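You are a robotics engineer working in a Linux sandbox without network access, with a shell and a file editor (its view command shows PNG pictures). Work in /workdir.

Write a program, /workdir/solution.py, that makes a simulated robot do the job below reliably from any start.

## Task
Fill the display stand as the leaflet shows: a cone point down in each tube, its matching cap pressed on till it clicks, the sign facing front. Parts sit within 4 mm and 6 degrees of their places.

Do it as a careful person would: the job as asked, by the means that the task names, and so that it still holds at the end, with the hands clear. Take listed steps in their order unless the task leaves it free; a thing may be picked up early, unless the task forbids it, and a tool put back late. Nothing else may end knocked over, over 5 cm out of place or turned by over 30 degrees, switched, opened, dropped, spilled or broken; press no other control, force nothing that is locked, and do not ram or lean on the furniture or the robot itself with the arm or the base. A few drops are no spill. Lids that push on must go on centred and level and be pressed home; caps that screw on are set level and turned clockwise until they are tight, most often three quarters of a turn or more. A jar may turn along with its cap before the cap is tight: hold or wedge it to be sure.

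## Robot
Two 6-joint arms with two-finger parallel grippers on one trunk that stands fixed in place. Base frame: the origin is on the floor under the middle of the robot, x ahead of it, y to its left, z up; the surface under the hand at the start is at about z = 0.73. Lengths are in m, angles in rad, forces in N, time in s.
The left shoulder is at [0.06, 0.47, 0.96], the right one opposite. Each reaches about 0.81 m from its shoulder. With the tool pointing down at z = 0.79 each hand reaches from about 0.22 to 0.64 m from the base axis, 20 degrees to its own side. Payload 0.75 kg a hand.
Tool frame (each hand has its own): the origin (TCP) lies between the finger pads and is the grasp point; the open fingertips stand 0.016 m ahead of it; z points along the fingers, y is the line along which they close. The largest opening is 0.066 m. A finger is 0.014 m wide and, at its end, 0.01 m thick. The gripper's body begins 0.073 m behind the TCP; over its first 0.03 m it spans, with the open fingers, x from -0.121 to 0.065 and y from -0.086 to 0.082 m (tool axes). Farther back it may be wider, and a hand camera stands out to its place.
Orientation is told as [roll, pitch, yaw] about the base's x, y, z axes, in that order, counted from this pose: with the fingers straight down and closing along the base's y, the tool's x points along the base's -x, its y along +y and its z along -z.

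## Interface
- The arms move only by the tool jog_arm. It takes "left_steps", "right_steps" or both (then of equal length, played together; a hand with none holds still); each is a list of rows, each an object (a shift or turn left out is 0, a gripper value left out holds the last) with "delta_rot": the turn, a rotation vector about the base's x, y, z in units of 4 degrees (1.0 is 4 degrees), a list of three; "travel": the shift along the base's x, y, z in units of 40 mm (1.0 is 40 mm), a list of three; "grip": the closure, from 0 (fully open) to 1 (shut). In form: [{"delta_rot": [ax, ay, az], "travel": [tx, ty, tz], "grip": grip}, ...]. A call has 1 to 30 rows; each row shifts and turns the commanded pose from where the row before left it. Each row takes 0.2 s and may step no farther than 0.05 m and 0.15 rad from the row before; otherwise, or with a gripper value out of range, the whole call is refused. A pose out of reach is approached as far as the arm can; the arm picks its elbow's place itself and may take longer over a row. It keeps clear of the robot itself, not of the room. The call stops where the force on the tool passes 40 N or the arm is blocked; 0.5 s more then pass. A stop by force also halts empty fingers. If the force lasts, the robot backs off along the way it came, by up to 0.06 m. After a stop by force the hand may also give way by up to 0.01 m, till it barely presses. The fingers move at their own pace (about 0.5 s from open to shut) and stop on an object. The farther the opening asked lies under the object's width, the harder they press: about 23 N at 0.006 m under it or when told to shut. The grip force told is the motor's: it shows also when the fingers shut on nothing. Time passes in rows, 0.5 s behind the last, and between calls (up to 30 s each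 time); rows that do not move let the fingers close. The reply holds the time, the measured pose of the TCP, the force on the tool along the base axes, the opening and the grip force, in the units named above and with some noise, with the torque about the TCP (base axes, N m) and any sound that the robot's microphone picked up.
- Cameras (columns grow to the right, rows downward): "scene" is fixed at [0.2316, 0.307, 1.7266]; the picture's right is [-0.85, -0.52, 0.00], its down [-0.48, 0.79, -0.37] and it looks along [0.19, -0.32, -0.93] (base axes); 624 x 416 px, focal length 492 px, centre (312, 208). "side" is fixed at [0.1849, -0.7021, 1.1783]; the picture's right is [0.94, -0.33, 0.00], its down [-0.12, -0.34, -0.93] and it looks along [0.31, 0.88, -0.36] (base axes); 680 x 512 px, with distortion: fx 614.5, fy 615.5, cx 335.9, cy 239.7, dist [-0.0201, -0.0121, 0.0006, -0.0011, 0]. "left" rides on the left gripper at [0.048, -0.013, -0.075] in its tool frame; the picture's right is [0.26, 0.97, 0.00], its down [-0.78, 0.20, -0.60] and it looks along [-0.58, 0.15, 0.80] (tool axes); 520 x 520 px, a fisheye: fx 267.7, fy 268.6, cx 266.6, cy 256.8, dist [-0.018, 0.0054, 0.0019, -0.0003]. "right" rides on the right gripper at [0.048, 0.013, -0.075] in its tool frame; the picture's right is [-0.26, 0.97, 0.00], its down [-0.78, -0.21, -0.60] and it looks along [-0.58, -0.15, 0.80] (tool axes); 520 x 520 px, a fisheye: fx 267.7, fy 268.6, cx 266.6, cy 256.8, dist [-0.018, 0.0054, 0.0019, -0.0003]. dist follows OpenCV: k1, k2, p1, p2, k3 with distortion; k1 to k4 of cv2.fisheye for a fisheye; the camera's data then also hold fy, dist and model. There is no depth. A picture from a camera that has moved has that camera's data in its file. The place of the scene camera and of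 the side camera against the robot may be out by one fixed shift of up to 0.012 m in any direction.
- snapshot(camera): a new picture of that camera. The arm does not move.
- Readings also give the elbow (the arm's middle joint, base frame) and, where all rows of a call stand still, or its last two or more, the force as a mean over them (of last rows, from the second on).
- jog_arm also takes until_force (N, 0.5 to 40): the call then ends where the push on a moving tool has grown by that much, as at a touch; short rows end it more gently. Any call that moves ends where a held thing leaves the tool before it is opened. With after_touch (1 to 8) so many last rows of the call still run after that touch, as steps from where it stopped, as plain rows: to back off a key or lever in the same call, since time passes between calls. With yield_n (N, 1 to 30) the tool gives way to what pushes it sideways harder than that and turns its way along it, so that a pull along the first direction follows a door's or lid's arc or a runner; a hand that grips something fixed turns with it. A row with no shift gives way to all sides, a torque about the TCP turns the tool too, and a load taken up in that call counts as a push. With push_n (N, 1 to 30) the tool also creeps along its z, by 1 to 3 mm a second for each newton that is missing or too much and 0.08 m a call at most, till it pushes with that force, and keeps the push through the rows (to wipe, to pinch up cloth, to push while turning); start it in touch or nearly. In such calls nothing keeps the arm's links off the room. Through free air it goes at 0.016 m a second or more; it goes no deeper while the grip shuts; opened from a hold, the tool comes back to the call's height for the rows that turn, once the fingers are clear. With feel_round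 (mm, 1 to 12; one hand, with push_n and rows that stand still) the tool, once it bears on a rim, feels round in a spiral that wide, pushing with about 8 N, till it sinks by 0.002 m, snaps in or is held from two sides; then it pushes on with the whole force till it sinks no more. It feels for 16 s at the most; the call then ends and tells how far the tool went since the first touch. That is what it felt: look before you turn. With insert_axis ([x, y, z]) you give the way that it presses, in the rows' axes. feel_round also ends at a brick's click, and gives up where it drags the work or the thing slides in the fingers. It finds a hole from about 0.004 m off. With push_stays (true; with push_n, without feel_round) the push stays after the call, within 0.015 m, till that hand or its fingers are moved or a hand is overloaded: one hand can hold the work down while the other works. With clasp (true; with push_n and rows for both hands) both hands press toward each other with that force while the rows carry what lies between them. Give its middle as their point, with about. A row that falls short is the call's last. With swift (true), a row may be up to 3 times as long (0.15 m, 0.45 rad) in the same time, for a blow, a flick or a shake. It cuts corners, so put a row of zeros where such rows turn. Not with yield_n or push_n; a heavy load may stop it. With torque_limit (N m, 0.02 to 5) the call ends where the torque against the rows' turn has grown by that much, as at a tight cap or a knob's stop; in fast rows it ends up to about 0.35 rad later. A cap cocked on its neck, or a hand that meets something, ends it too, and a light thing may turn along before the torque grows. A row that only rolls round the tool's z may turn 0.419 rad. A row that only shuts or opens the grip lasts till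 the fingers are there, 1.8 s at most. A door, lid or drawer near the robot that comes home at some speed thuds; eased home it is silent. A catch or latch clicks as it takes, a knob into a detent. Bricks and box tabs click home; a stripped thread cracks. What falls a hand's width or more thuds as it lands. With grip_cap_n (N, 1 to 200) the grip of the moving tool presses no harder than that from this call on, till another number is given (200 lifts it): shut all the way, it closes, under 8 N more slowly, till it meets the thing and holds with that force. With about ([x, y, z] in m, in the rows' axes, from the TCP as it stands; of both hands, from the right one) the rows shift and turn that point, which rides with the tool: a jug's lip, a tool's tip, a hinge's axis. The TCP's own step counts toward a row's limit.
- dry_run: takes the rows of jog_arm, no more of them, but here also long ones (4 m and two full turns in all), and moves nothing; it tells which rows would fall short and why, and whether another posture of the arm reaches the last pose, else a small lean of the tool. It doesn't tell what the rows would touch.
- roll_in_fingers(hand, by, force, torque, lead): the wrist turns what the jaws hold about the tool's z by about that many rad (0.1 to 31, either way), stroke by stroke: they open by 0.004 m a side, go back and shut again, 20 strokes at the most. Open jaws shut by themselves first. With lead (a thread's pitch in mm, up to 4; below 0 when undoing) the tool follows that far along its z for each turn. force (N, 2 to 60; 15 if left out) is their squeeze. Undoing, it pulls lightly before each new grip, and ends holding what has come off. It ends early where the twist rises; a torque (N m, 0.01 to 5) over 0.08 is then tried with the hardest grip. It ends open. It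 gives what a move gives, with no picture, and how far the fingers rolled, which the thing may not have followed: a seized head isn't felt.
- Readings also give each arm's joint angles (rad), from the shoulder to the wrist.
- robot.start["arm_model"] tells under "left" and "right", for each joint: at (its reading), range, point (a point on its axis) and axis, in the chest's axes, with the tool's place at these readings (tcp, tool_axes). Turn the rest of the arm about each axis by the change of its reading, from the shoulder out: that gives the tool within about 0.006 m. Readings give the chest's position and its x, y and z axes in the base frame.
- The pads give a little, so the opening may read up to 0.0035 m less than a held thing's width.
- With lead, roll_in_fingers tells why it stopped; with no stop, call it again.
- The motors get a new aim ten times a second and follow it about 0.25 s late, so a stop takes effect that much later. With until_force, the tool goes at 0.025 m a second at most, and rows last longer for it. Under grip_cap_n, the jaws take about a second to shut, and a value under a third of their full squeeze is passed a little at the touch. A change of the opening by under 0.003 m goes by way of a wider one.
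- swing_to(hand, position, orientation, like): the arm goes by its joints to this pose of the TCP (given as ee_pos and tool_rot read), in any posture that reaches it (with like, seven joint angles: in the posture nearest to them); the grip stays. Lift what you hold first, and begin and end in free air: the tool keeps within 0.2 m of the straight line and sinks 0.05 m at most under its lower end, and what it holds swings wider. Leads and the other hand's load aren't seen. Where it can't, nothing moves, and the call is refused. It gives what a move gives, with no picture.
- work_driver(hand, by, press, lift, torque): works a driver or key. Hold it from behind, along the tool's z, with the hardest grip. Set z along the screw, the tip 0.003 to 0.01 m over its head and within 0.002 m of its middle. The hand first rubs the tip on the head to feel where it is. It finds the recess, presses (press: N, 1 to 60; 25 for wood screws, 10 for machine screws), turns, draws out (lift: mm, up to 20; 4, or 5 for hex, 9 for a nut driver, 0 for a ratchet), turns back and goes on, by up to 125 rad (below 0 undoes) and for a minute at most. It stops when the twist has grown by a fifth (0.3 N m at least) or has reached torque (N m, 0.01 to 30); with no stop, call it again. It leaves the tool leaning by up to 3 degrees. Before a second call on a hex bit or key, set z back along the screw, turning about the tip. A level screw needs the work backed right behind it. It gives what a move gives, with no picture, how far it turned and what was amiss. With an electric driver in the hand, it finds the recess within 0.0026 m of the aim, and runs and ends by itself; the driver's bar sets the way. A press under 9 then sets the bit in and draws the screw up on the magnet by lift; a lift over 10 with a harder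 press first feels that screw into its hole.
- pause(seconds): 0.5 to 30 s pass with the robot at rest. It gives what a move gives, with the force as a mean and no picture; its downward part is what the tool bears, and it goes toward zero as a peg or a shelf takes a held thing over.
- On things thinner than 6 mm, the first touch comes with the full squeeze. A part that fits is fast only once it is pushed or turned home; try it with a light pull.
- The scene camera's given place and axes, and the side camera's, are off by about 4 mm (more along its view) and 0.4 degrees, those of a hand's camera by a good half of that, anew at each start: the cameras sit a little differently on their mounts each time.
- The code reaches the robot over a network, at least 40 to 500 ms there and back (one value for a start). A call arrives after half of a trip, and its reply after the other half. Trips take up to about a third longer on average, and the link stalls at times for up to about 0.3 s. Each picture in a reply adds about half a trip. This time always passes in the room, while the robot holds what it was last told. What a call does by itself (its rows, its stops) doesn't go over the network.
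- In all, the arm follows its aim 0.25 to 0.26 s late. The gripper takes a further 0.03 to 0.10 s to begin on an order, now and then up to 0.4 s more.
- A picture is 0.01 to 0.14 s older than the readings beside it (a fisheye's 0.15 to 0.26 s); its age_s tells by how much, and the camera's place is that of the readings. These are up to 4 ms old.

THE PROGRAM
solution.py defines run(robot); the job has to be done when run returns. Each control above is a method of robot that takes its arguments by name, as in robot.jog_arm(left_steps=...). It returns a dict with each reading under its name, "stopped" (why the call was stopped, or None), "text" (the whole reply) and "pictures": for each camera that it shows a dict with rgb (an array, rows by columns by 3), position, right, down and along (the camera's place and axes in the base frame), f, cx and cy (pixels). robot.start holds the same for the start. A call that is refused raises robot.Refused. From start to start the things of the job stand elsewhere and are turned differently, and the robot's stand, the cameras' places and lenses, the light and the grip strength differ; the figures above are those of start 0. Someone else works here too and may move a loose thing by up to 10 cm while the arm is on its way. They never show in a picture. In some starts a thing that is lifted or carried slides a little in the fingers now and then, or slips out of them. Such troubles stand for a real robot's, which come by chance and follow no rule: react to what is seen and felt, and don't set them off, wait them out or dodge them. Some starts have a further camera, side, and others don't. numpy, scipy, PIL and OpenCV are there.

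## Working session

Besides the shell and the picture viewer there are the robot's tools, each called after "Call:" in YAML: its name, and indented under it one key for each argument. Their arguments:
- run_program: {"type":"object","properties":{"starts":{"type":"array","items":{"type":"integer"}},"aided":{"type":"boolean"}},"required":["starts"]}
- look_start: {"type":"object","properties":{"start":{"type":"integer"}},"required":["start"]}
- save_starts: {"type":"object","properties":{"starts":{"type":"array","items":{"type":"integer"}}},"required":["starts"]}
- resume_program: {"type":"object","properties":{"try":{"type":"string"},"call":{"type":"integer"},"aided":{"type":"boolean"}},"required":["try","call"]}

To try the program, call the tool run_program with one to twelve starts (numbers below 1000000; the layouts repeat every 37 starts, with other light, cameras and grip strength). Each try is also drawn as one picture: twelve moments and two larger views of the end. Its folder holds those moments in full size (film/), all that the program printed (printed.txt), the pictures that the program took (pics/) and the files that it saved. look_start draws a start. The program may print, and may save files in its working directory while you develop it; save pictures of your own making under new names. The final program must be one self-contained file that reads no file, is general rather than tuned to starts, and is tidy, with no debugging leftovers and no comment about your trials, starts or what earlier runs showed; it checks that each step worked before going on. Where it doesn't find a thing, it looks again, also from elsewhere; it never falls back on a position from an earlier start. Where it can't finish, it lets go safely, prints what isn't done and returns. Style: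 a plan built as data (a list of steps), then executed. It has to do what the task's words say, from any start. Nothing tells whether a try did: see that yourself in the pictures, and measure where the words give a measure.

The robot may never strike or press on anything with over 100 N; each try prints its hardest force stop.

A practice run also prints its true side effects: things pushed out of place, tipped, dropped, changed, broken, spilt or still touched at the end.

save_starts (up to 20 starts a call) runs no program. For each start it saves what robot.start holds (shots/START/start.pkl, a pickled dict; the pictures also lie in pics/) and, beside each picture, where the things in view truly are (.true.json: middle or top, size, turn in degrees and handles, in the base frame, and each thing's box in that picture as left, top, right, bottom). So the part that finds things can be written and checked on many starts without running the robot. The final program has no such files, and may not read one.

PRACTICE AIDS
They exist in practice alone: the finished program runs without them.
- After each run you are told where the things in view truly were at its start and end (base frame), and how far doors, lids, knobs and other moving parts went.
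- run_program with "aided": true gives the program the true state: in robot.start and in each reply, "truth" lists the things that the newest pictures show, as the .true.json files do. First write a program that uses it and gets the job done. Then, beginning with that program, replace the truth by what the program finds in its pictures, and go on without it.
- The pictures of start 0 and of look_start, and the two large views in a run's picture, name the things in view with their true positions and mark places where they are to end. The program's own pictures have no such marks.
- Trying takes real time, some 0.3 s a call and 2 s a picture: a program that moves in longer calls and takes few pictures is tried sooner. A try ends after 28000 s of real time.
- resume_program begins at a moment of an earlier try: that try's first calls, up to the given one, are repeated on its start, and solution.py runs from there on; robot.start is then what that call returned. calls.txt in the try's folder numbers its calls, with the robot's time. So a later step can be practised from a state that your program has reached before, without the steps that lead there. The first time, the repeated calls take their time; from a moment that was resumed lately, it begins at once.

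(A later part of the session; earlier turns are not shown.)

View /workdir/v/end.png

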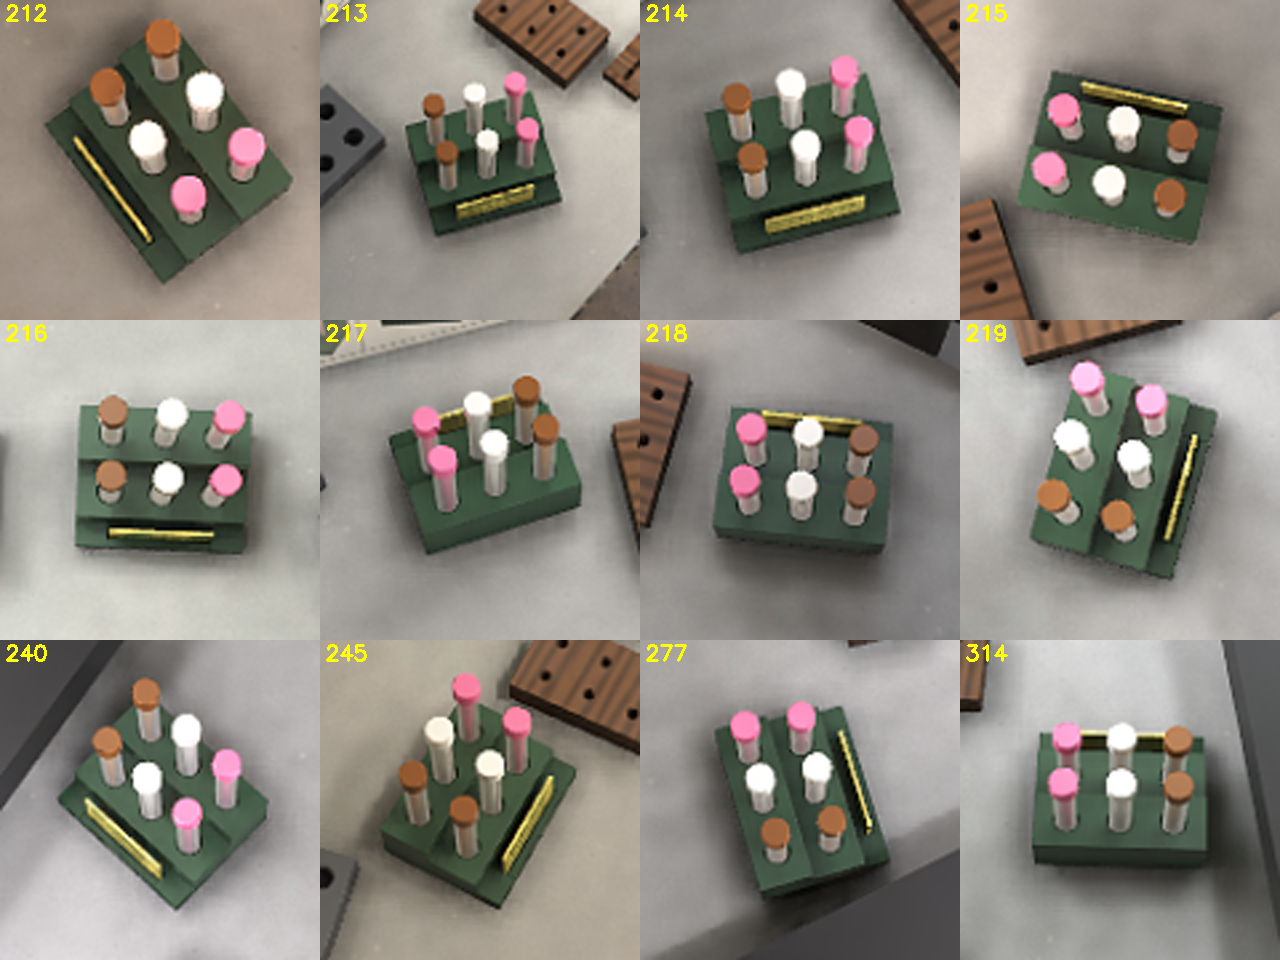

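```bash
cd /workdir; cat src/j_job.py
```

```text
from i_cell import *  # DEV

# ---------------------------------------------------------- handling parts

HOLE_DEPTH, SLOT_DEPTH, SLOT_WIDTH, SIGN_THICKNESS = 0.0278, 0.01, 0.0042, 0.003
CONE_IN_TUBE, CAP_ON_TUBE = pose(None, 0.004 * UP), pose(None, 0.108 * UP)
SIGN_IN_STAND = pose(None, [0, -0.049, 0.006])
CONE_PLACES = [(20 * more, pose(None, (0.036 + more) * UP)) for more in (0, 0.012, 0.024, 0.036)]
SIGN_PLACES = [(cost, SIGN_IN_STAND @ pose(rot([lean, 0, 0]), 0.037 * UP) @ pose(None, -0.033 * UP))
               for cost, lean in ((0, 0.0), (0.2, 0.1), (0.5, 0.2), (1.0, 0.3), (2.0, 0.4), (4.0, 0.5))]

PROBES = {TUBE: [(2.4, 0), (3.7, 0), (1.1, 0), (3.1, 1.3), (3.1, -1.3), (1.7, 1.3), (1.7, -1.3), (4.8, 0), (0, 0)],
          CONE: [(0, 0), (2, 0), (-2, 0), (0, 2), (0, -2)],
          CAP: [(1.1, 0), (2.2, 0), (1.1, 1.2), (1.1, -1.2), (-0.3, 0), (0, 1.2), (0, -1.2), (3.3, 0)],
          SIGN: [(1.2, 0), (2.2, 0), (1.2, 1.8), (1.2, -1.8), (0, 0), (1.2, 3.6), (1.2, -3.6)]}


def lean_of(T):
    return rotvec(T[:3, :3])[0]


def targets(base, places):
    return [(cost, base.pose() @ place) for cost, place in places]


@dataclass
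class Carry:
    """A held part and the place, in another body's axes, that it is on its way to."""
    arm: Arm
    part: Body
    base: Body
    place: np.ndarray

    def aim(self, up=0.0, aside=0.0):
        """The tool pose that has the part this high over its place."""
        return shifted(self.base.pose() @ self.place @ inv(self.part.local_pose()), up * UP + aside)

    def slant(self):
        """How far the line of sight from the place to the camera goes aside for each length that it rises."""
        way = (self.aim() @ self.arm.hand.lens())[:3, 3] - (self.base.pose() @ self.place)[:3, 3]
        return way * [1, 1, 0] / max(way[2], np.linalg.norm(way[:2]) / 0.7)

    def probes(self):
        """Where to try a part at a mouth. A load pushes the hand aside, so it begins on the side that leads it in."""
        give = -self.slant() if self.part.shape is TUBE else self.arm.give(self.part.foot)
        if self.part.shape is SIGN:
            across_slot = self.base.pose()[:3, 1]
            give = (give @ across_slot) * across_slot
        back = -unit(give)
        return [0.001 * (a * back + b * np.cross(UP, back)) for a, b in PROBES[self.part.shape]]

    def offset(self):
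        return self.part.foot - (self.base.pose() @ self.place)[:3, 3]

    def height(self):
        return self.offset()[2]


class Job(Cell):
    def __init__(self, robot):
        super().__init__(robot)
        self.placed = {}

    def fetch(self, shape, colour, base, places):
        """Get a loose part of this kind into a hand that can bring it to one of some (cost, place) pairs on a base."""
        loose = [p for p in self.parts if p.shape is shape and p.colour == colour and p not in self.placed.values()]
        self.seek([b for b in self.blocks if b is self.stand or any(part.parent is b for part in self.parts)])
        for part in loose:
            if part.home and not part.known:
                self.seek_at_home(part)
        if shape in (TUBE, SIGN) and not any(part.known for part in loose):
            raise Trouble(f"the {loose[0].name} has fallen and can't be taken up again")
        self.seek(loose, any)
        loose = [p for p in loose if isinstance(p.parent, Hand)] or [p for p in loose if p.known]
        cost, part, route = np.inf, None, None
        for plan in (plan_carry, plan_staging if shape is CAP else plan_relay):
            for candidate in loose if cost > 4 else ():
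                found = plan(Room(self.world, (candidate,)), candidate, targets(base, places), cost)
                if found[0] < cost:
                    (cost, route), part = found, candidate
        if part is None:
            for candidate in loose:
                if candidate.parent is None:
                    candidate.miss()
            raise Trouble(f"no {loose[0].name} can be brought to its place")
        trace("note", text=f"fetch {part.name} cost {cost:.2f} " + " > ".join(f"{h.side} tilt {np.degrees(np.arccos(-G[2, 2])):.0f} at {(apply(G, PINCH) * 1000).round()}" if h else f"table {G[:2, 3].round(2)}" for h, G in route))  # DEV
        for hand, G in route:
            if hand is None:
                self.set_down(part, [(0, G)])
            elif not isinstance(part.parent, Hand):
                self.take(self.arms[hand.side], part, G)
            elif part.parent is not hand:
                self.hand_over(self.arms[hand.side], part, G)
        return part

    def free_caps(self):
        """Move aside the caps that would be hard to get at once the tubes stand in the stand."""
        tubes = apply(self.stand.pose(), np.concatenate([seat + 1.05 * TUBE.skin for seat in STAND.seats]))
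        rods = [part for part in self.parts if part.shape in (TUBE, CONE)]
        for cap in [part for part in self.parts if part.shape is CAP and part.known]:
            later = Room(self.world, [cap] + rods, more=tubes)
            cost_later = taking_cost(later, CAP, cap.pose()) if cap.parent is None else np.inf
            if cost_later > 2.5:
                spots = [(taking_cost(later, CAP, spot), spot) for _, spot in Room(self.world).free_spots()[:12]]
                cost, route = plan_carry(Room(self.world, (cap,)), cap, spots)
                trace("note", text=f"free cap at {cap.foot.round(3)}: later {cost_later:.1f} now {cost:.1f}")  # DEV
                if cost < cost_later and cap.parent is None:
                    (hand, G), = route
                    self.take(self.arms[hand.side], cap, G)
                if cap.parent is not None:
                    self.set_down(cap, spots)

    def take(self, arm, part, G):
        """Pick a part up by the grasp G, after looking at it from above."""
        grip, rack = GRIPS[part.shape], part.parent
        self.travel(arm, Room(self.world).raised(part.pose() @ G, hand_solid(grip.to_take)), opening=grip.to_take)
        self.spot(arm, part)
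        if arm.hand.pose()[2, 3] > (part.pose() @ G)[2, 3] + 0.06:
            arm.move(shifted(part.pose() @ G, 0.03 * UP))
            self.spot(arm, part)
        T = part.pose() @ G
        arm.move(shifted(T, 0.022 * UP), T, step=[FAST, SLOW])
        arm.settle(T, 0.0015)
        if rack:
            part.home = rack, part.local
            self.world.loosen(rack.slot, NUDGED)
        self.shut_on(arm, part, G)
        T = arm.hand.pose()
        arm.move(shifted(T, 0.03 * UP), Room(self.world).raised(T, self.hulls(arm)), step=[SLOW, FAST])
        self.feel(part)

    def spot(self, arm, part):
        """Make sure of the place of a part that is to be taken."""
        view = self.observe(arm, part.parent)
        if self.check(view, part, 0.55) is False and part.parent is None:
            self.refind(view, part)

    def shut_on(self, arm, part, G):
        """Shut the jaws on a part: they centre it and set it square to them."""
        arm.jaws(0, GRIPS[part.shape].force)
        arm.has_touched = False
        if not -0.004 < arm.hand.opening - part.shape.width(G) < 0.002:
            arm.jaws(GRIPS[part.shape].to_take)
            if not isinstance(part.parent, Hand):
                part.lose()
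            raise Trouble(f"the jaws have missed the {part.name}")
        pinch = apply(inv(arm.hand.pose()) @ part.pose() @ G, PINCH)
        hold(arm.hand, part, shifted(inv(squared(part.shape, G)), (pinch - PINCH) * [1, 0, 1]), PINCHED)

    def feel(self, part):
        """The jaws' opening must still be the part's width."""
        if part.parent.opening < max(part.shape.width(inv(part.local_pose())) - 0.005, 0.001):
            part.lose()
            raise Trouble(f"the {part.name} has slipped out of the hand")

    def watch(self, part, focus=None):
        """Feel and see how a held part lies in the fingers; returns the view."""
        self.feel(part)
        arm = self.arms[part.parent.side]
        view = self.observe(arm, focus)
        track(view, part, knocked=arm.has_touched)
        arm.has_touched = False
        return view

    def hand_over(self, taker, part, G):
        """Pass a held part to the other hand, in the air between the arms."""
        giver, grip = self.other(taker), GRIPS[part.shape]
        self.watch(part)
        _, T, G = plan_meeting(part.shape, giver.hand, inv(part.local_pose()), taker.hand, G, margin=0.0)
        if G is None:
            raise Trouble("the hands can't meet")
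        self.travel(giver, T @ inv(part.local_pose()))
        self.watch(part)
        self.cross(taker, approach(taker.hand, part.pose() @ G)[0], opening=FULL_OPENING)
        leaver = taker
        try:
            for stage in (1, 2):
                track(taker.look(), part)
                taker.move(approach(taker.hand, part.pose() @ G)[stage], step=SLOW, opening=grip.to_take)
            self.shut_on(taker, part, G)
            leaver = giver
        finally:
            leaver.jaws(grip.to_take)
            leaver.move(backed(leaver.hand.pose(), 0.07), step=2 * SLOW)
        self.park(giver)

    def set_down(self, part, spots):
        """Set a held part down on the best of some (cost, pose) spots of the table."""
        arm, room = self.arms[part.parent.side], Room(self.world)
        _, index, spin = plan_placing(room, arm.hand, part.shape, inv(part.local_pose()), spots, margin=0.0)
        if index is None:
            raise Trouble(f"there is no room to set the {part.name} down")
        place = spun(spots[index][1], spin)
        self.travel(arm, room.raised(place @ inv(part.local_pose()), self.hulls(arm)))
        self.watch(part)
        T = place @ inv(part.local_pose())
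        arm.move(shifted(T, 0.012 * UP), shifted(T, -0.002 * UP), step=[FAST, CREEP], touching=True)
        arm.jaws(GRIPS[part.shape].to_let_go)
        part.put(None, place, [0.003, 0.003, 0, 0, 0, 0])
        arm.move(shifted(arm.hand.pose(), 0.035 * UP), step=SLOW)

    def bring(self, part, base, places):
        """Carry a held part over the best of some (cost, place) pairs on a base, as it now lies in the fingers."""
        arm = self.arms[part.parent.side]
        for _ in range(3):
            room, local = Room(self.world), part.local_pose()
            _, index, spin = plan_placing(room, arm.hand, part.shape, inv(local), targets(base, places), margin=0.0)
            if index is None:
                break
            carry = Carry(arm, part, base, spun(places[index][1], spin))
            self.travel(arm, room.raised(carry.aim(), self.hulls(arm)))
            self.line_up(carry)
            if extent(gap(inv(local), inv(part.local_pose())) * [1, 1, 1, 0.2, 0.2, 0.2]) < 0.004:
                return carry
        raise Trouble(f"the {part.name} has slid in the fingers")

    def line_up(self, carry):
        """Measure the held part and what it goes into."""
        view = self.watch(carry.part, carry.base.parent or carry.base)
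        if carry.base.parent:
            self.check(view, carry.base, 0.6)

    def enter(self, carry, mouth, inside, slant=0.0):
        """Lower a part past a mouth, which lies this high over its place; try beside it where it catches on the rim."""
        for aside in carry.probes():
            def over(height):
                return carry.aim(mouth + height, aside + height * slant)
            carry.arm.move(over(0.026), over(0.012), step=[FAST, SLOW])
            self.line_up(carry)
            carry.arm.move(over(0.004), over(max(inside - mouth, -0.01) / 3), carry.aim(inside, aside / 2),
                           step=CREEP, touching=True)
            trace("note", text=f"{carry.part.name} entered {(carry.offset() * 1000).round(1)} mouth {mouth * 1000:.1f} inside {inside * 1000:.1f} aside {(aside * 1000).round(1)} slant {np.round(slant, 2)}")  # DEV
            self.feel(carry.part)
            if carry.height() < max((mouth + inside) / 2, 0.003):
                return
        raise Trouble(f"the {carry.part.name} catches on the rim")

    def sink(self, carry, mouth):
        """Lower a rod, by sight along the line of sight, into a hole whose mouth lies this high over its place."""
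        is_cone = carry.part.shape is CONE
        self.enter(carry, mouth, mouth - (0.015 if is_cone else 0.011), slant=carry.slant())
        if is_cone:
            self.line_up(carry)
            trace("note", text=f"seen {(carry.offset() * 1000).round(1)}")  # DEV
            if np.linalg.norm(carry.offset()[:2]) > 0.0065 or carry.height() > mouth - 0.005:
                raise Trouble(f"the {carry.part.name} has missed its tube")
        carry.arm.move(carry.aim(), step=1.5 * SLOW, touching=True)
        trace("note", text=f"down {(carry.offset() * 1000).round(1)}")  # DEV
        if carry.height() > (0.006 if is_cone else 0.01):
            raise Trouble(f"the {carry.part.name} sticks on its way down")

    def let_go(self, carry, seat, place):
        """Open the jaws, draw back and note the part in its place."""
        arm, part = carry.arm, carry.part
        arm.jaws(GRIPS[part.shape].to_let_go)
        rest(part, carry.base, place)
        self.placed[part.shape, seat] = part
        self.world.loosen(self.stand.slot, NUDGED)
        arm.move(shifted(arm.hand.pose(), 0.035 * UP), step=SLOW)

    def set_tube(self, seat):
        places = [(0, pose(None, STAND.seats[seat]))]
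        carry = self.bring(self.fetch(TUBE, None, self.stand, places), self.stand, places)
        self.sink(carry, HOLE_DEPTH)
        self.let_go(carry, seat, places[0][1])

    def set_cone(self, seat):
        tube = self.placed[TUBE, seat]
        carry = self.bring(self.fetch(CONE, self.colours[seat], tube, CONE_PLACES), tube, CONE_PLACES)
        self.sink(carry, TUBE.height - carry.place[2, 3])
        self.let_go(carry, seat, CONE_IN_TUBE)

    def set_cap(self, seat):
        tube, places = self.placed[TUBE, seat], [(0, CAP_ON_TUBE)]
        carry = self.bring(self.fetch(CAP, self.colours[seat], tube, places), tube, places)
        arm, force = carry.arm, 0
        arm.sounds = ""
        self.enter(carry, TUBE.height - CAP_ON_TUBE[2, 3], 0.002)
        while not arm.clicked and force < 25 and carry.height() > -0.006:
            arm.press(carry.aim(), tube.top, force + np.array([1.5, 3.5, 5]))
            force += 5
            trace("note", text=f"press {force}: {(gap(carry.aim(), arm.hand.pose()) * 1000).round(1)} {arm.sounds}")  # DEV
        arm.press(arm.hand.pose(), tube.top, [force / 2, 0, -2])
        if not arm.clicked:
            raise Trouble("the cap has not clicked")
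        self.let_go(carry, seat, CAP_ON_TUBE)

    def set_sign(self, seat):
        """The hand leans forward, away from the tubes: the sign's foot goes into the slot aslant, and is then set upright."""
        upright = self.bring(self.fetch(SIGN, None, self.stand, SIGN_PLACES), self.stand, SIGN_PLACES)
        arm, lean = upright.arm, lean_of(upright.place)
        wedged = SLOT_DEPTH - 0.0015 - (SLOT_WIDTH - SIGN_THICKNESS * np.cos(lean)) / np.tan(max(lean, 0.15))
        aslant = SIGN_IN_STAND @ pose(rot([lean, 0, 0]), [0, 0.001 * lean, wedged])
        self.enter(Carry(arm, self.sign, self.stand, aslant), SLOT_DEPTH - wedged, 0.0)
        T = upright.aim()
        rest(self.sign, self.stand, SIGN_IN_STAND)
        self.placed[SIGN, seat] = self.sign
        self.erect_sign(arm, T, lean)

    def erect_sign(self, arm, T, lean):
        """Cage the sign's top edge between the fingertips, bring it over the slot by the tool pose T, and let go."""
        arm.jaws(SIGN_THICKNESS + 0.002 + 0.011 * np.tan(lean))
        arm.move(T, step=CREEP / 2)
        arm.jaws(GRIPS[SIGN].to_let_go)
        self.world.loosen(self.stand.slot, NUDGED)
        arm.move(shifted(arm.hand.pose(), 0.03 * UP), step=CREEP)

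    def straighten_sign(self, error):
        """Come down astride a sign that lies askew in its slot, and set it right."""
        room = Room(self.world, (self.sign,))
        ends = plan_ends(room, SIGN, targets(self.stand, SIGN_PLACES))
        if not ends:
            raise Trouble("no hand can reach the sign")
        _, hand, G, index = ends[0]
        arm, place = self.arms[hand.side], SIGN_PLACES[index][1]

        def tool(*shift):
            return self.stand.pose() @ shifted(place @ G, np.add(shift, 0.002 * UP))

        astride = -0.03 * error[3]
        self.travel(arm, room.raised(tool(0, astride, 0), self.hulls(arm)), opening=GRIPS[SIGN].to_let_go + 0.003)
        self.observe(arm, self.stand)
        arm.move(tool(0, astride, 0.025))
        self.observe(arm, self.stand)
        arm.move(tool(0, astride, 0), step=CREEP, touching=True)
        if abs(error[4]) > 0.06:
            arm.jaws(0, force=3)
            arm.move(tool((0.002 + abs(error[0])) * np.sign(error[4]), 0, 0), step=CREEP / 2, touching=True)
        self.erect_sign(arm, tool(0, 0, 0), lean_of(place))

    def measure_sign(self):
        """How far the sign lies from its place, or None: it may lean in the slot, or rest on one of its ends."""
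        for view in self.close_views(self.sign, self.stand, tilt=0.1):
            fits = []
            for lean, slope in itertools.product((0, 0.15, -0.15), (0, 0.11, -0.11)):
                local = SIGN_IN_STAND @ pose(rot([lean, slope, 0]), [-0.02 * slope, 0.004 * lean, 0.045 * abs(slope)])
                self.sign.put(self.stand, local, [0.001 + 0.02 * abs(slope), 0.0004, 0.0005, 0.04, 0.01, 0.005])
                sighting = self.world.sight(view, self.sign)
                fits.append((sighting.score - 0.5 * sighting.surprise ** 2 - 30 * abs(slope), local, sighting))
            _, self.sign.local, sighting = max(fits, key=first)
            trace("sight", name="sign in slot", sighting=sighting, slot=self.sign.slot)  # DEV
            if len(sighting.hits) >= 60 and sighting.share > 0.6:
                self.world.accept(sighting)
                return gap(SIGN_IN_STAND, self.sign.local_pose())
        return None

    def sign_stands(self):
        for _ in range(4):
            error = self.measure_sign()
            trace("note", text=f"sign error {None if error is None else (error * 1000).round(1)}")  # DEV
            if error is None or np.abs(error[3:5]).max() < 0.06:
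                return error is not None
            self.straighten_sign(error)
        raise Trouble("the sign won't stand upright")

    def shows(self, view, part):
        """Whether a view shows a part in its place. An empty tube looks white too, so a white cone needs a sharp outline."""
        if part.shape is not CONE:
            return self.check(view, part, 0.55)
        is_sharp = self.check(view, part, 0.72)
        return cone_colour(view, part) == part.colour and (is_sharp or part.colour != "white")

    def is_seen(self, part):
        """Whether a part shows on the stand, from where the nearer hand is or else from other sides."""
        here = self.observe(self.arms_near(part)[0], self.stand)
        return any(self.shows(view, part) for view in itertools.chain([here], self.close_views(part, self.stand, tilt=0.5)))

    def install(self, shape, seat):
        """Bring a part of this kind to a seat of the stand, and see that it is there."""
        if (shape, seat) not in self.placed:
            {TUBE: self.set_tube, CONE: self.set_cone, CAP: self.set_cap, SIGN: self.set_sign}[shape](seat)
        self.seek([self.stand])
        part = self.placed[shape, seat]
        if not (self.sign_stands() if shape is SIGN else self.is_seen(part)):
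            self.placed.pop((shape, seat)).lose()
            raise Trouble(f"the {part.name} is not in its place")

    def seat_order(self, side):
        """The lower tier before the upper, each from the far end, so that the hand passes over the least."""
        far = np.linalg.norm(apply(self.stand.pose(), STAND.seats) - SHOULDER[side], axis=1)
        return sorted(range(len(far)), key=lambda seat: (STAND.seats[seat, 2], -far[seat]))

    def recover(self):
        for arm in self.arms.values():
            with contextlib.suppress(Trouble):
                self.rise(arm)

    def put_back(self):
        """Return the parts that are still held to the racks that they came from."""
        for part in filter(None, map(self.held, self.arms.values())):
            if part.home:
                rack, place = part.home
                carry = self.bring(part, rack, [(0, place)])
                self.sink(carry, rack.shape.height - place[2, 3])
                carry.arm.jaws(GRIPS[part.shape].to_let_go)
                rest(part, rack, place)

    def empty_hands(self):
        for part in filter(None, map(self.held, self.arms.values())):
            self.set_down(part, Room(self.world).free_spots())


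# ---------------------------------------------------------------- the plan

ATTEMPTS = 5


@dataclass
class Step:
    label: str
    action: object
    args: tuple = ()


def opening_steps(job):
    return [Step("find the things and read the leaflet", job.survey)] + [
        Step(f"learn the {side} arm's errors", job.calibrate, (side,)) for side in ("right", "left")]


def filling_steps(job):
    colours = job.colours
    return ([Step("clear the caps from round the stand", job.free_caps)]
            + [Step(f"stand a tube in hole {k + 1}", job.install, (TUBE, k)) for k in job.seat_order("left")]
            + [Step("tell the cones' colours", job.sort_cones)]
            + [Step(f"put a {colours[k]} cone in tube {k + 1}", job.install, (CONE, k)) for k in job.seat_order("right")]
            + [Step(f"press a {colours[k]} cap on tube {k + 1}", job.install, (CAP, k)) for k in job.seat_order("left")]
            + [Step("tell the sign's front", job.read_sign), Step("stand the sign in its slot", job.install, (SIGN, 0))])


def closing_steps(job):
    return [Step("put held parts back in their racks", job.put_back),
            Step("set down what is still held", job.empty_hands),
            Step("take the hands clear", job.park_both)]


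def attempt(job, step):
    """Try a step till it has worked; False where it never does."""
    trace("note", text="== " + step.label)  # DEV
    for _ in range(ATTEMPTS):
        try:
            step.action(*step.args)
            return True
        except (Trouble, np.linalg.LinAlgError) as trouble:
            print(f"{step.label}: {trouble}")
            trace("note", text=f"TROUBLE {trouble}")  # DEV
            job.recover()
    return False


def execute(job, steps):
    """Take steps in their order, up to one that can't be done; returns those that are left."""
    return list(itertools.dropwhile(lambda step: attempt(job, step), steps))


def run(robot):
    job = Job(robot)
    left = execute(job, opening_steps(job))
    left = left + [Step("fill the stand", None)] if left else execute(job, filling_steps(job))
    left += [step for step in closing_steps(job) if not attempt(job, step)]
    print("not done: " + "; ".join(step.label for step in left) if left else "done")
```

```bash
cd /workdir; cat src/i_cell.py src/g_arm.py
```

```text
from h_plan import *  # DEV

# ------------------------------------------------- getting about and looking

PARK = {side: pose(TOOL_DOWN, [0.25, -0.47 * SIDE[side], 1.03]) for side in SIDE}
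LOOKOUTS = [(0.42, 0.15), (0.45, -0.15), (0.3, 0.3), (0.26, 0.1), (0.58, 0.25), (0.3, -0.25), (0.6, -0.1), (0.3, -0.05)]
NUDGED = np.array([0.0007, 0.0007, 0, 0, 0, 0.008])
SHOVED = np.array([0.005, 0.005, 0, 0, 0, 0.05])


def rest(part, base, place):
    """Note a part in a seat, with the play that it has there."""
    if part.shape is CONE and base.shape is TUBE:
        part.put(base, place, [0.001, 0.001, 0.0005, 0.03, 0.03, 0], pivot=CONE.height * UP)
    else:
        lean = 0.004 if part.shape is TUBE else 0.012
        part.put(base, place, [0.0004, 0.0004, 0.0005, lean, lean, 0])


class Cell:
    """The robot and the things on its table."""

    def __init__(self, robot):
        self.robot = robot
        self.world = world = World()
        self.arms = {side: Arm(robot, world, side) for side in SIDE}
        self.cameras = {name: world.allot([0.008] * 3 + [0.005] * 3)
                        for name in ("scene", "side") if name in robot.start["pictures"]}
        self.stand, self.leaflet = Body(world, "stand", STAND), Body(world, "leaflet", LEAFLET)
        self.cone_rack, self.tube_rack = Body(world, "cone rack", CONE_RACK), Body(world, "tube rack", TUBE_RACK)
        self.holder = Body(world, "sign holder", SIGN_HOLDER)
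        self.blocks = [self.stand, self.cone_rack, self.tube_rack, self.holder]
        self.parts = [Body(world, colour + " cap", CAP, colour) for colour in COLOURS * 2]
        for rack, name, shape in ((self.tube_rack, "tube", TUBE), (self.cone_rack, "cone", CONE), (self.holder, "sign", SIGN)):
            for seat in rack.shape.seats:
                self.parts.append(Body(world, name, shape))
                rest(self.parts[-1], rack, pose(None, seat))
        self.sign, self.colours = self.parts[-1], None

    def other(self, arm):
        return next(other for other in self.arms.values() if other is not arm)

    def held(self, arm):
        return next((part for part in self.parts if part.parent is arm.hand), None)

    def hulls(self, arm):
        part = self.held(arm)
        return loaded(part.shape, part.local_pose()) if part else hand_solid(round(arm.hand.opening, 3))

    def rise(self, arm):
        T = arm.hand.pose()
        high = Room(self.world).raised(T, self.hulls(arm))
        if high[2, 3] > T[2, 3] + 0.003:
            arm.move(high)

    def cross(self, arm, goal, opening=None):
        """Rise, and cross over everything to a tool pose."""
        other = self.other(arm)
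        self.rise(arm)
        room = Room(self.world, more=wire(other.hand.pose(), self.hulls(other)))
        arm.follow(plan_route(room, arm, goal, self.hulls(arm)), opening=opening)

    def park(self, arm):
        if extent(gap(PARK[arm.side], arm.hand.pose())) > 0.06:
            self.cross(arm, PARK[arm.side])

    def park_both(self):
        for arm in sorted(self.arms.values(), key=lambda arm: SIDE[arm.side] * arm.hand.pose()[1, 3]):
            self.park(arm)

    def travel(self, arm, goal, opening=None):
        """Cross to a tool pose once the other arm has made way."""
        self.park(self.other(arm))
        self.cross(arm, goal, opening)

    def check(self, view, body, least, samples=20):
        """Narrow a body's place by a view. False where it isn't there, None where too little of it is in view."""
        sighting = self.world.sight(view, body)
        trace("sight", name=body.name, sighting=sighting, slot=body.slot)  # DEV
        if len(sighting.hits) < samples:
            return None
        if sighting.contour_share < least or sighting.surprise > 5:
            return False
        self.world.accept(sighting)
        return True

    def observe(self, arm, focus=None):
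        """Take a picture with a hand's camera and correct it by the blocks nearby; the focus has to be in its place."""
        view = arm.look()
        eye = view.camera()[:3, 3]
        for block in sorted(self.blocks, key=lambda b: b is not focus):
            if not block.known or (block is not focus and np.linalg.norm(block.foot - eye) > 0.3):
                continue
            if self.check(view, block, 0.62, samples=40) is False and block is focus:
                self.doubt(view, block)
        return view

    def doubt(self, view, block):
        """A block's outline fits badly: it has been shoved a little, or its edges are faint, or it has gone."""
        sure = self.world.P.copy()
        self.world.loosen(block.slot, SHOVED)
        self.world.loosen(view.hand.stray, 4 * view.hand.stray_doubt)
        if not self.check(view, block, 0.7):
            self.world.P = sure
            if not self.check(view, block, 0.42):
                self.refind(view, block)

    def refind(self, view, body):
        """Seek a body near the place that it has gone from."""
        area = around((body.foot + body.top) / 2, 0.13)
        body.miss()
        find(view, body, area)
        raise Trouble(f"the {body.name} is not where it was")

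    def view_of(self, arm, point, far, turn=0.0, tilt=0.0, focus=None, subject=None):
        """A picture of a point from about this far; None where the arm can't get one."""
        T = plan_view(Room(self.world), arm.hand, point, far, turn, tilt, subject)
        if T is None:
            return None
        self.travel(arm, T, opening=None if self.held(arm) else FULL_OPENING)
        return self.observe(arm, focus)

    def arms_near(self, part):
        return sorted(self.arms.values(), key=lambda arm: np.linalg.norm(arm.hand.pose()[:3, 3] - part.top))

    def close_views(self, part, focus, tilt):
        """Pictures of a part from several sides, by the hand that is nearer to it first."""
        for arm, turn in itertools.product(self.arms_near(part), (0.0, 0.7, -0.7)):
            view = self.view_of(arm, part.top, 0.1, turn, tilt, focus, subject=part)
            if view:
                yield view

    def nearer_arm(self, point):
        return self.arms["left" if point[1] > 0 else "right"]

    def views(self):
        """Pictures of the table: from the fixed cameras with the arms parked, then from the hands' lookouts."""
        self.park_both()
        for name, slot in self.cameras.items():
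            view = View(self.world, Picture(self.robot.snapshot(camera=name)["pictures"][name]), slot)
            trace("room", view=view)  # DEV
            for block in self.blocks:
                if block.known:
                    self.check(view, block, 0.7)
            yield view
        for spot in LOOKOUTS:
            view = self.view_of(self.nearer_arm(spot), np.r_[spot, TABLE], 0.28)
            if view:
                yield view

    def seek(self, bodies, enough=all):
        """Look about till all (or any) of these bodies are known."""
        views = self.views()
        while not enough(body.known for body in bodies):
            view = next(views, None)
            if view is None:
                raise Trouble("not found: " + ", ".join(body.name for body in bodies if not body.known))
            for body in bodies:
                if body.shape is CONE and not body.known:
                    find(view, body, self.world.table + [[-0.08], [0.08]], body.not_at)
                elif not body.known:
                    find(view, body, WORK_AREA, body.not_at if view.is_fixed else ())

    def seek_at_home(self, part):
        """A part that has slipped out just as it was lifted stands in its rack again."""
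        rest(part, *part.home)
        view = next(self.close_views(part, part.parent, tilt=0.5), None)
        if not (view and self.check(view, part, 0.7)):
            part.lose()

    def survey(self):
        """Find everything on the table and read the leaflet's plan of the stand."""
        needed = self.blocks[:3] + [self.leaflet, self.holder]
        for view in self.views():
            for body in needed + [part for part in self.parts if part.shape is CAP]:
                if not body.known:
                    find(view, body)
            if self.leaflet.known and not self.colours:
                spots = LEAFLET.dots[:, None] + 0.003 * ALL_WAYS
                colours = [colour_at(view, apply(self.leaflet.pose(), P)) for P in spots]
                self.colours = colours if all(colours.count(colour) == 2 for colour in COLOURS) else None
            if self.colours and all(body.known for body in needed):
                return self.world.note_table()
        raise Trouble("not found: " + (", ".join(body.name for body in needed if not body.known) or "the leaflet's plan"))

    def calibrate(self, side):
        """Learn how far an arm's readings are out, from views of the stand."""
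        arm, seen = self.arms[side], 0
        for far, turn, tilt in ((0.2, 0, 0.1), (0.15, 0.5, 0.3), (0.13, -0.4, 0.5), (0.2, 0.3, 0.0), (0.16, -0.2, 0.2)):
            view = self.view_of(arm, self.stand.top, far, turn, tilt, focus=self.stand)
            if view and seen == 0:
                self.world.accept(self.world.sight_fingers(view))
            seen += view is not None
            if seen == 3:
                return
        raise Trouble(f"the {side} hand can't get a view of the stand")

    def sort_cones(self):
        """Tell the colours of the cones in their rack."""
        cones, rack = [part for part in self.parts if part.shape is CONE], self.cone_rack
        for turn, tilt in ((0, 0.3), (0.6, 0.4), (-0.6, 0.4)):
            view = self.view_of(self.nearer_arm(rack.foot), rack.top + 0.04 * UP, 0.15, turn, tilt, focus=rack)
            for cone in cones if view else ():
                self.check(view, cone, 0.6)
                cone.colour = cone_colour(view, cone) or cone.colour
            if all(sum(cone.colour == colour for cone in cones) == 2 for colour in COLOURS):
                return
        raise Trouble("the cones' colours can't be told")

    def read_sign(self):
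        """Turn the sign's own axes so that its printed face is the front (-y)."""
        sign, prints = self.sign, {}
        arm = self.nearer_arm(sign.foot)
        toward = sign.foot - SHOULDER[arm.side]
        turn = wrap(2 * (yaw_of(sign.pose()) + np.pi / 2 - np.arctan2(toward[1], toward[0]))) / 2
        for more, tilt in ((0, 0.6), (-np.pi * np.sign(turn), 0.0)):
            view = self.view_of(arm, sign.top, 0.1, turn + more, tilt, focus=self.holder)
            if view and self.check(view, sign, 0.55):
                side = np.sign(apply(inv(sign.pose()), view.camera()[:3, 3])[1])
                prints[side] = print_share(view, sign, side)
                trace("note", text=f"print {side} {prints[side]:.3f}")  # DEV
                if prints[side] > 0.05:
                    break
        if not prints:
            raise Trouble("the sign's faces can't be seen")
        if prints.get(1, 0.02) > prints.get(-1, 0.02):
            rest(sign, sign.parent, spun(sign.local_pose(), np.pi))
from f_find import *  # DEV

# ------------------------------------------------------------------ moving
#
# A joint stays put till its aim leaves a band of friction, and then trails the aim by the band's edge.
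# The aims are given with that lag added; the lag is learnt from where the joints come to rest.

RESTING_LAG = np.array([0.0, -0.024, -0.006, 0.0, 0.0, 0.0])
COMMAND_DOUBT = np.array([0.003, 0.003, 0.005, 0.006, 0.01, 0.006])
STIFFNESS = np.array([100.0, 250.0, 225.0, 15.0, 37.0, 10.0])
ROW_SHIFT, ROW_TURN = 0.048, 0.145
FAST, SLOW, CREEP = 0.03, 0.008, 0.003


def extent(way):
    """The length of a shift and turn, the turn counted at the end of a lever."""
    return max(np.linalg.norm(way[:3]), 0.2 * np.linalg.norm(way[3:]), 1e-6)


def eased(length, step):
    """The shares of a way after each row, slowing toward its end."""
    shares, left = [], length
    while left > 0:
        left = left - min(step, left / 2) if left > min(step, CREEP) else 0.0
        shares.append(1 - left / length)
    return np.array(shares)


class Arm:
    def __init__(self, robot, world, side):
        self.robot, self.world, self.side, self.hand = robot, world, side, world.hands[side]
        self.sounds, self.has_touched = "", False
        self.take(robot.start)
        self.command = forward(side, self.hand.q + RESTING_LAG)
        self.way = np.zeros(6)
        self.trim = np.zeros(12)
        self.trim_cov = np.diag(np.r_[COMMAND_DOUBT, [0.002] * 6, [0.001] * 6] ** 2)

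    def take(self, reply):
        """Keep the readings of a reply."""
        side = self.side
        angles = joints_from_reading(side, reply[side + "_joint angles"])
        R = Rotation.from_euler("xyz", reply[side + "_tool_rot"]).as_matrix() @ TOOL_DOWN
        self.read_pose(pose(R, reply[side + "_ee_pos"]), angles)
        self.hand.opening = reply[side + "_grip_width"]
        self.squeeze = reply[side + "_gripper_force"]  # DEV
        self.sounds += str(reply.get("heard") or "")
        self.reply = reply

    @property
    def clicked(self):
        """Whether a cap has been heard to snap on, and not to pop off since."""
        return self.sounds.rfind("snap") > self.sounds.rfind("pop")

    def read_pose(self, T, near):
        q = inverse(self.side, T, near)
        self.hand.read(q if q is not None and np.abs(q - near).max() < 0.05 else near)

    def look(self):
        picture = Picture(self.robot.snapshot(camera=self.side)["pictures"][self.side])
        self.read_pose(picture.T @ inv(CAMERA_MOUNT[self.side]), self.hand.q)
        self.hand.wander()
        trace("look", arm=self, picture=picture)  # DEV
        return HandView(self.hand, picture)

    def lag(self, q, way):
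        torque = weight_torques(self.side, q)
        middle = [0, -0.0076 - 0.0024 * torque[1], -0.006, -0.01 * torque[3], -0.005 * torque[4], 0]
        half = [0.0026, 0.0102 + 0.0012 * torque[1], 0.005, 0.003, 0.004, 0.004]
        return middle + self.trim[:6] + way * (half + self.trim[6:])

    def learn(self, distance):
        """Narrow the commanded pose and the lags from where the joints have come to rest."""
        q = self.hand.q
        aims = inverse(self.side, self.command, q)
        if aims is None:
            return
        self.trim_cov[6:12, 6:12] += np.eye(6) * 0.001 ** 2 * min(distance / 0.1, 2.0)
        H = np.hstack([-np.linalg.pinv(jacobian(self.side, q), 1e-2), np.eye(6), np.diag(self.way)])
        miss = aims - q - self.lag(q, self.way)
        noise = np.where(np.abs(self.way) > 0.99, [0.001, 0.0015, 0.002, 0.003, 0.003, 0.003], 0.03)
        gain = np.linalg.solve(H @ self.trim_cov @ H.T + np.diag(noise ** 2), H @ self.trim_cov).T
        change = gain @ miss
        self.trim_cov -= gain @ H @ self.trim_cov
        self.command, self.trim = nudged(self.command, change[:6]), self.trim + change[6:]

    def play(self, commands, grip=None, **options):
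        """Send commanded poses as rows."""
        rows = []
        for T in commands:
            way = gap(self.command, T)
            n = int(max(np.linalg.norm(way[:3]) / ROW_SHIFT, np.linalg.norm(way[3:]) / ROW_TURN)) + 1
            row = {"travel": (way[:3] / n / 0.04).tolist(), "delta_rot": (np.degrees(way[3:]) / n / 4).tolist()}
            rows += [row if grip is None else {**row, "grip": float(np.clip(grip, 0, 1))}] * n
            self.command = T
        for k in range(0, len(rows), 30):
            try:
                self.take(self.robot.jog_arm(**{self.side + "_steps": rows[k:k + 30]}, **options))
            except self.robot.Refused as refusal:
                self.forget_command()
                raise Trouble(f"a move was refused: {refusal}") from refusal
            trace("jog", arm=self, rows=rows[k:k + 30], options=options)  # DEV
            if self.reply["stopped"]:
                self.forget_command()
                raise Trouble("the arm was stopped: " + self.reply["stopped"])

    def forget_command(self):
        self.way = np.zeros(6)
        self.command = forward(self.side, self.hand.q + self.lag(self.hand.q, self.way))
        self.trim_cov[:6, :6] += np.diag((3 * COMMAND_DOUBT) ** 2)

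    def straight_path(self, goals, steps):
        """Joint readings, a row apart, along straight lines through true tool poses."""
        path = [self.hand.q]
        for goal, step in zip(goals, np.broadcast_to(steps, len(goals))):
            end = self.hand.joints_for(goal, path[-1])
            if end is None:
                raise Trouble("a pose is out of reach")
            start = forward(self.side, path[-1])
            way = gap(start, forward(self.side, end))
            for share in eased(extent(way), step):
                path.append(inverse(self.side, nudged(start, way * share), path[-1]))
                if path[-1] is None:
                    raise Trouble("the way leads out of reach")

    def arched_path(self, goal, arch):
        """Joint readings, a row apart, that go evenly to a true tool pose while the shoulder rises and falls."""
        start, end = self.hand.q, self.hand.joints_for(goal)
        if end is None:
            raise Trouble("a pose is out of reach")
        t = np.linspace(0, np.pi, 30)
        path = start + np.outer(1 - np.cos(t), end - start) / 2
        path[:, 1] -= arch * np.sin(t)
        path[:, 4] = np.minimum(path[:, 4] + arch * np.sin(t) * np.cos(path[:, 3]).clip(0), JOINT_HIGH[4] - 0.05)
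        poses = [forward(self.side, q) for q in path]
        along = np.cumsum([0] + [extent(gap(A, B)) for A, B in zip(poses, poses[1:])])
        marks = along[-1] * np.r_[0, eased(along[-1], FAST)]
        return np.column_stack([np.interp(marks, along, angles) for angles in path.T])

    def follow(self, path, opening=None, touching=False):
        """Take the joints along a path. With touching, the tool may be held short of its end."""
        commands = []
        for before, q in zip(path, path[1:]):
            way = np.clip(0.9 * self.way + (q - before) / 0.001, -1, 1)
            if np.abs(way - self.way).max() > 1.2:
                commands.append(forward(self.side, before + self.lag(before, way)))
            commands.append(forward(self.side, q + self.lag(q, way)))
            self.way = way
        self.play(commands, None if opening is None else 1 - opening / FULL_OPENING)
        miss = gap(forward(self.side, path[-1]), forward(self.side, self.hand.q))
        trace("move", arm=self, miss=miss, touching=touching)  # DEV
        if touching:
            self.has_touched = True
            return
        if extent(miss) > 0.02:
            self.forget_command()
            raise Trouble("the arm fell short")
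        self.learn(np.linalg.norm(np.diff(path, axis=0), axis=1).sum() / 2)

    def move(self, *goals, step=FAST, **how):
        """Go straight through true tool poses; step is the length of a row, one for all or one for each."""
        self.follow(self.straight_path(goals, step), **how)

    def settle(self, goal, tolerance):
        """Come to rest this near to a true tool pose, as far as friction allows."""
        for _ in range(3):
            if extent(gap(goal, self.hand.pose())) < tolerance:
                return
            self.move(goal, step=CREEP)

    def give(self, point):
        """How far a point that rides with the tool goes aside for each length that a load lifts it."""
        J = jacobian(self.side, self.hand.q)
        J = J[:3] + np.cross(J[3:].T, point - self.hand.pose()[:3, 3]).T
        way = J @ (J[2] / STIFFNESS)
        return way * [1, 1, 0] / max(way[2], np.linalg.norm(way[:2]))

    def press(self, T, point, forces):
        """Bear down on a point with these forces, a row each, aiming the joints so that the tool keeps the pose T."""
        q = self.hand.joints_for(T, self.hand.q)
        J = jacobian(self.side, q)
        torque = J.T @ np.r_[-UP, np.cross(point - T[:3, 3], -UP)]
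        self.way = np.clip(np.linalg.lstsq(J, np.r_[-UP, 0, 0, 0], rcond=1e-2)[0] / 0.5, -1, 1)
        self.play([forward(self.side, q + self.lag(q, self.way) + force * torque / STIFFNESS) for force in forces])

    def jaws(self, opening, force=None):
        options = {} if force is None else {"grip_cap_n": force}
        self.play([self.command], 1 - opening / FULL_OPENING, **options)
```

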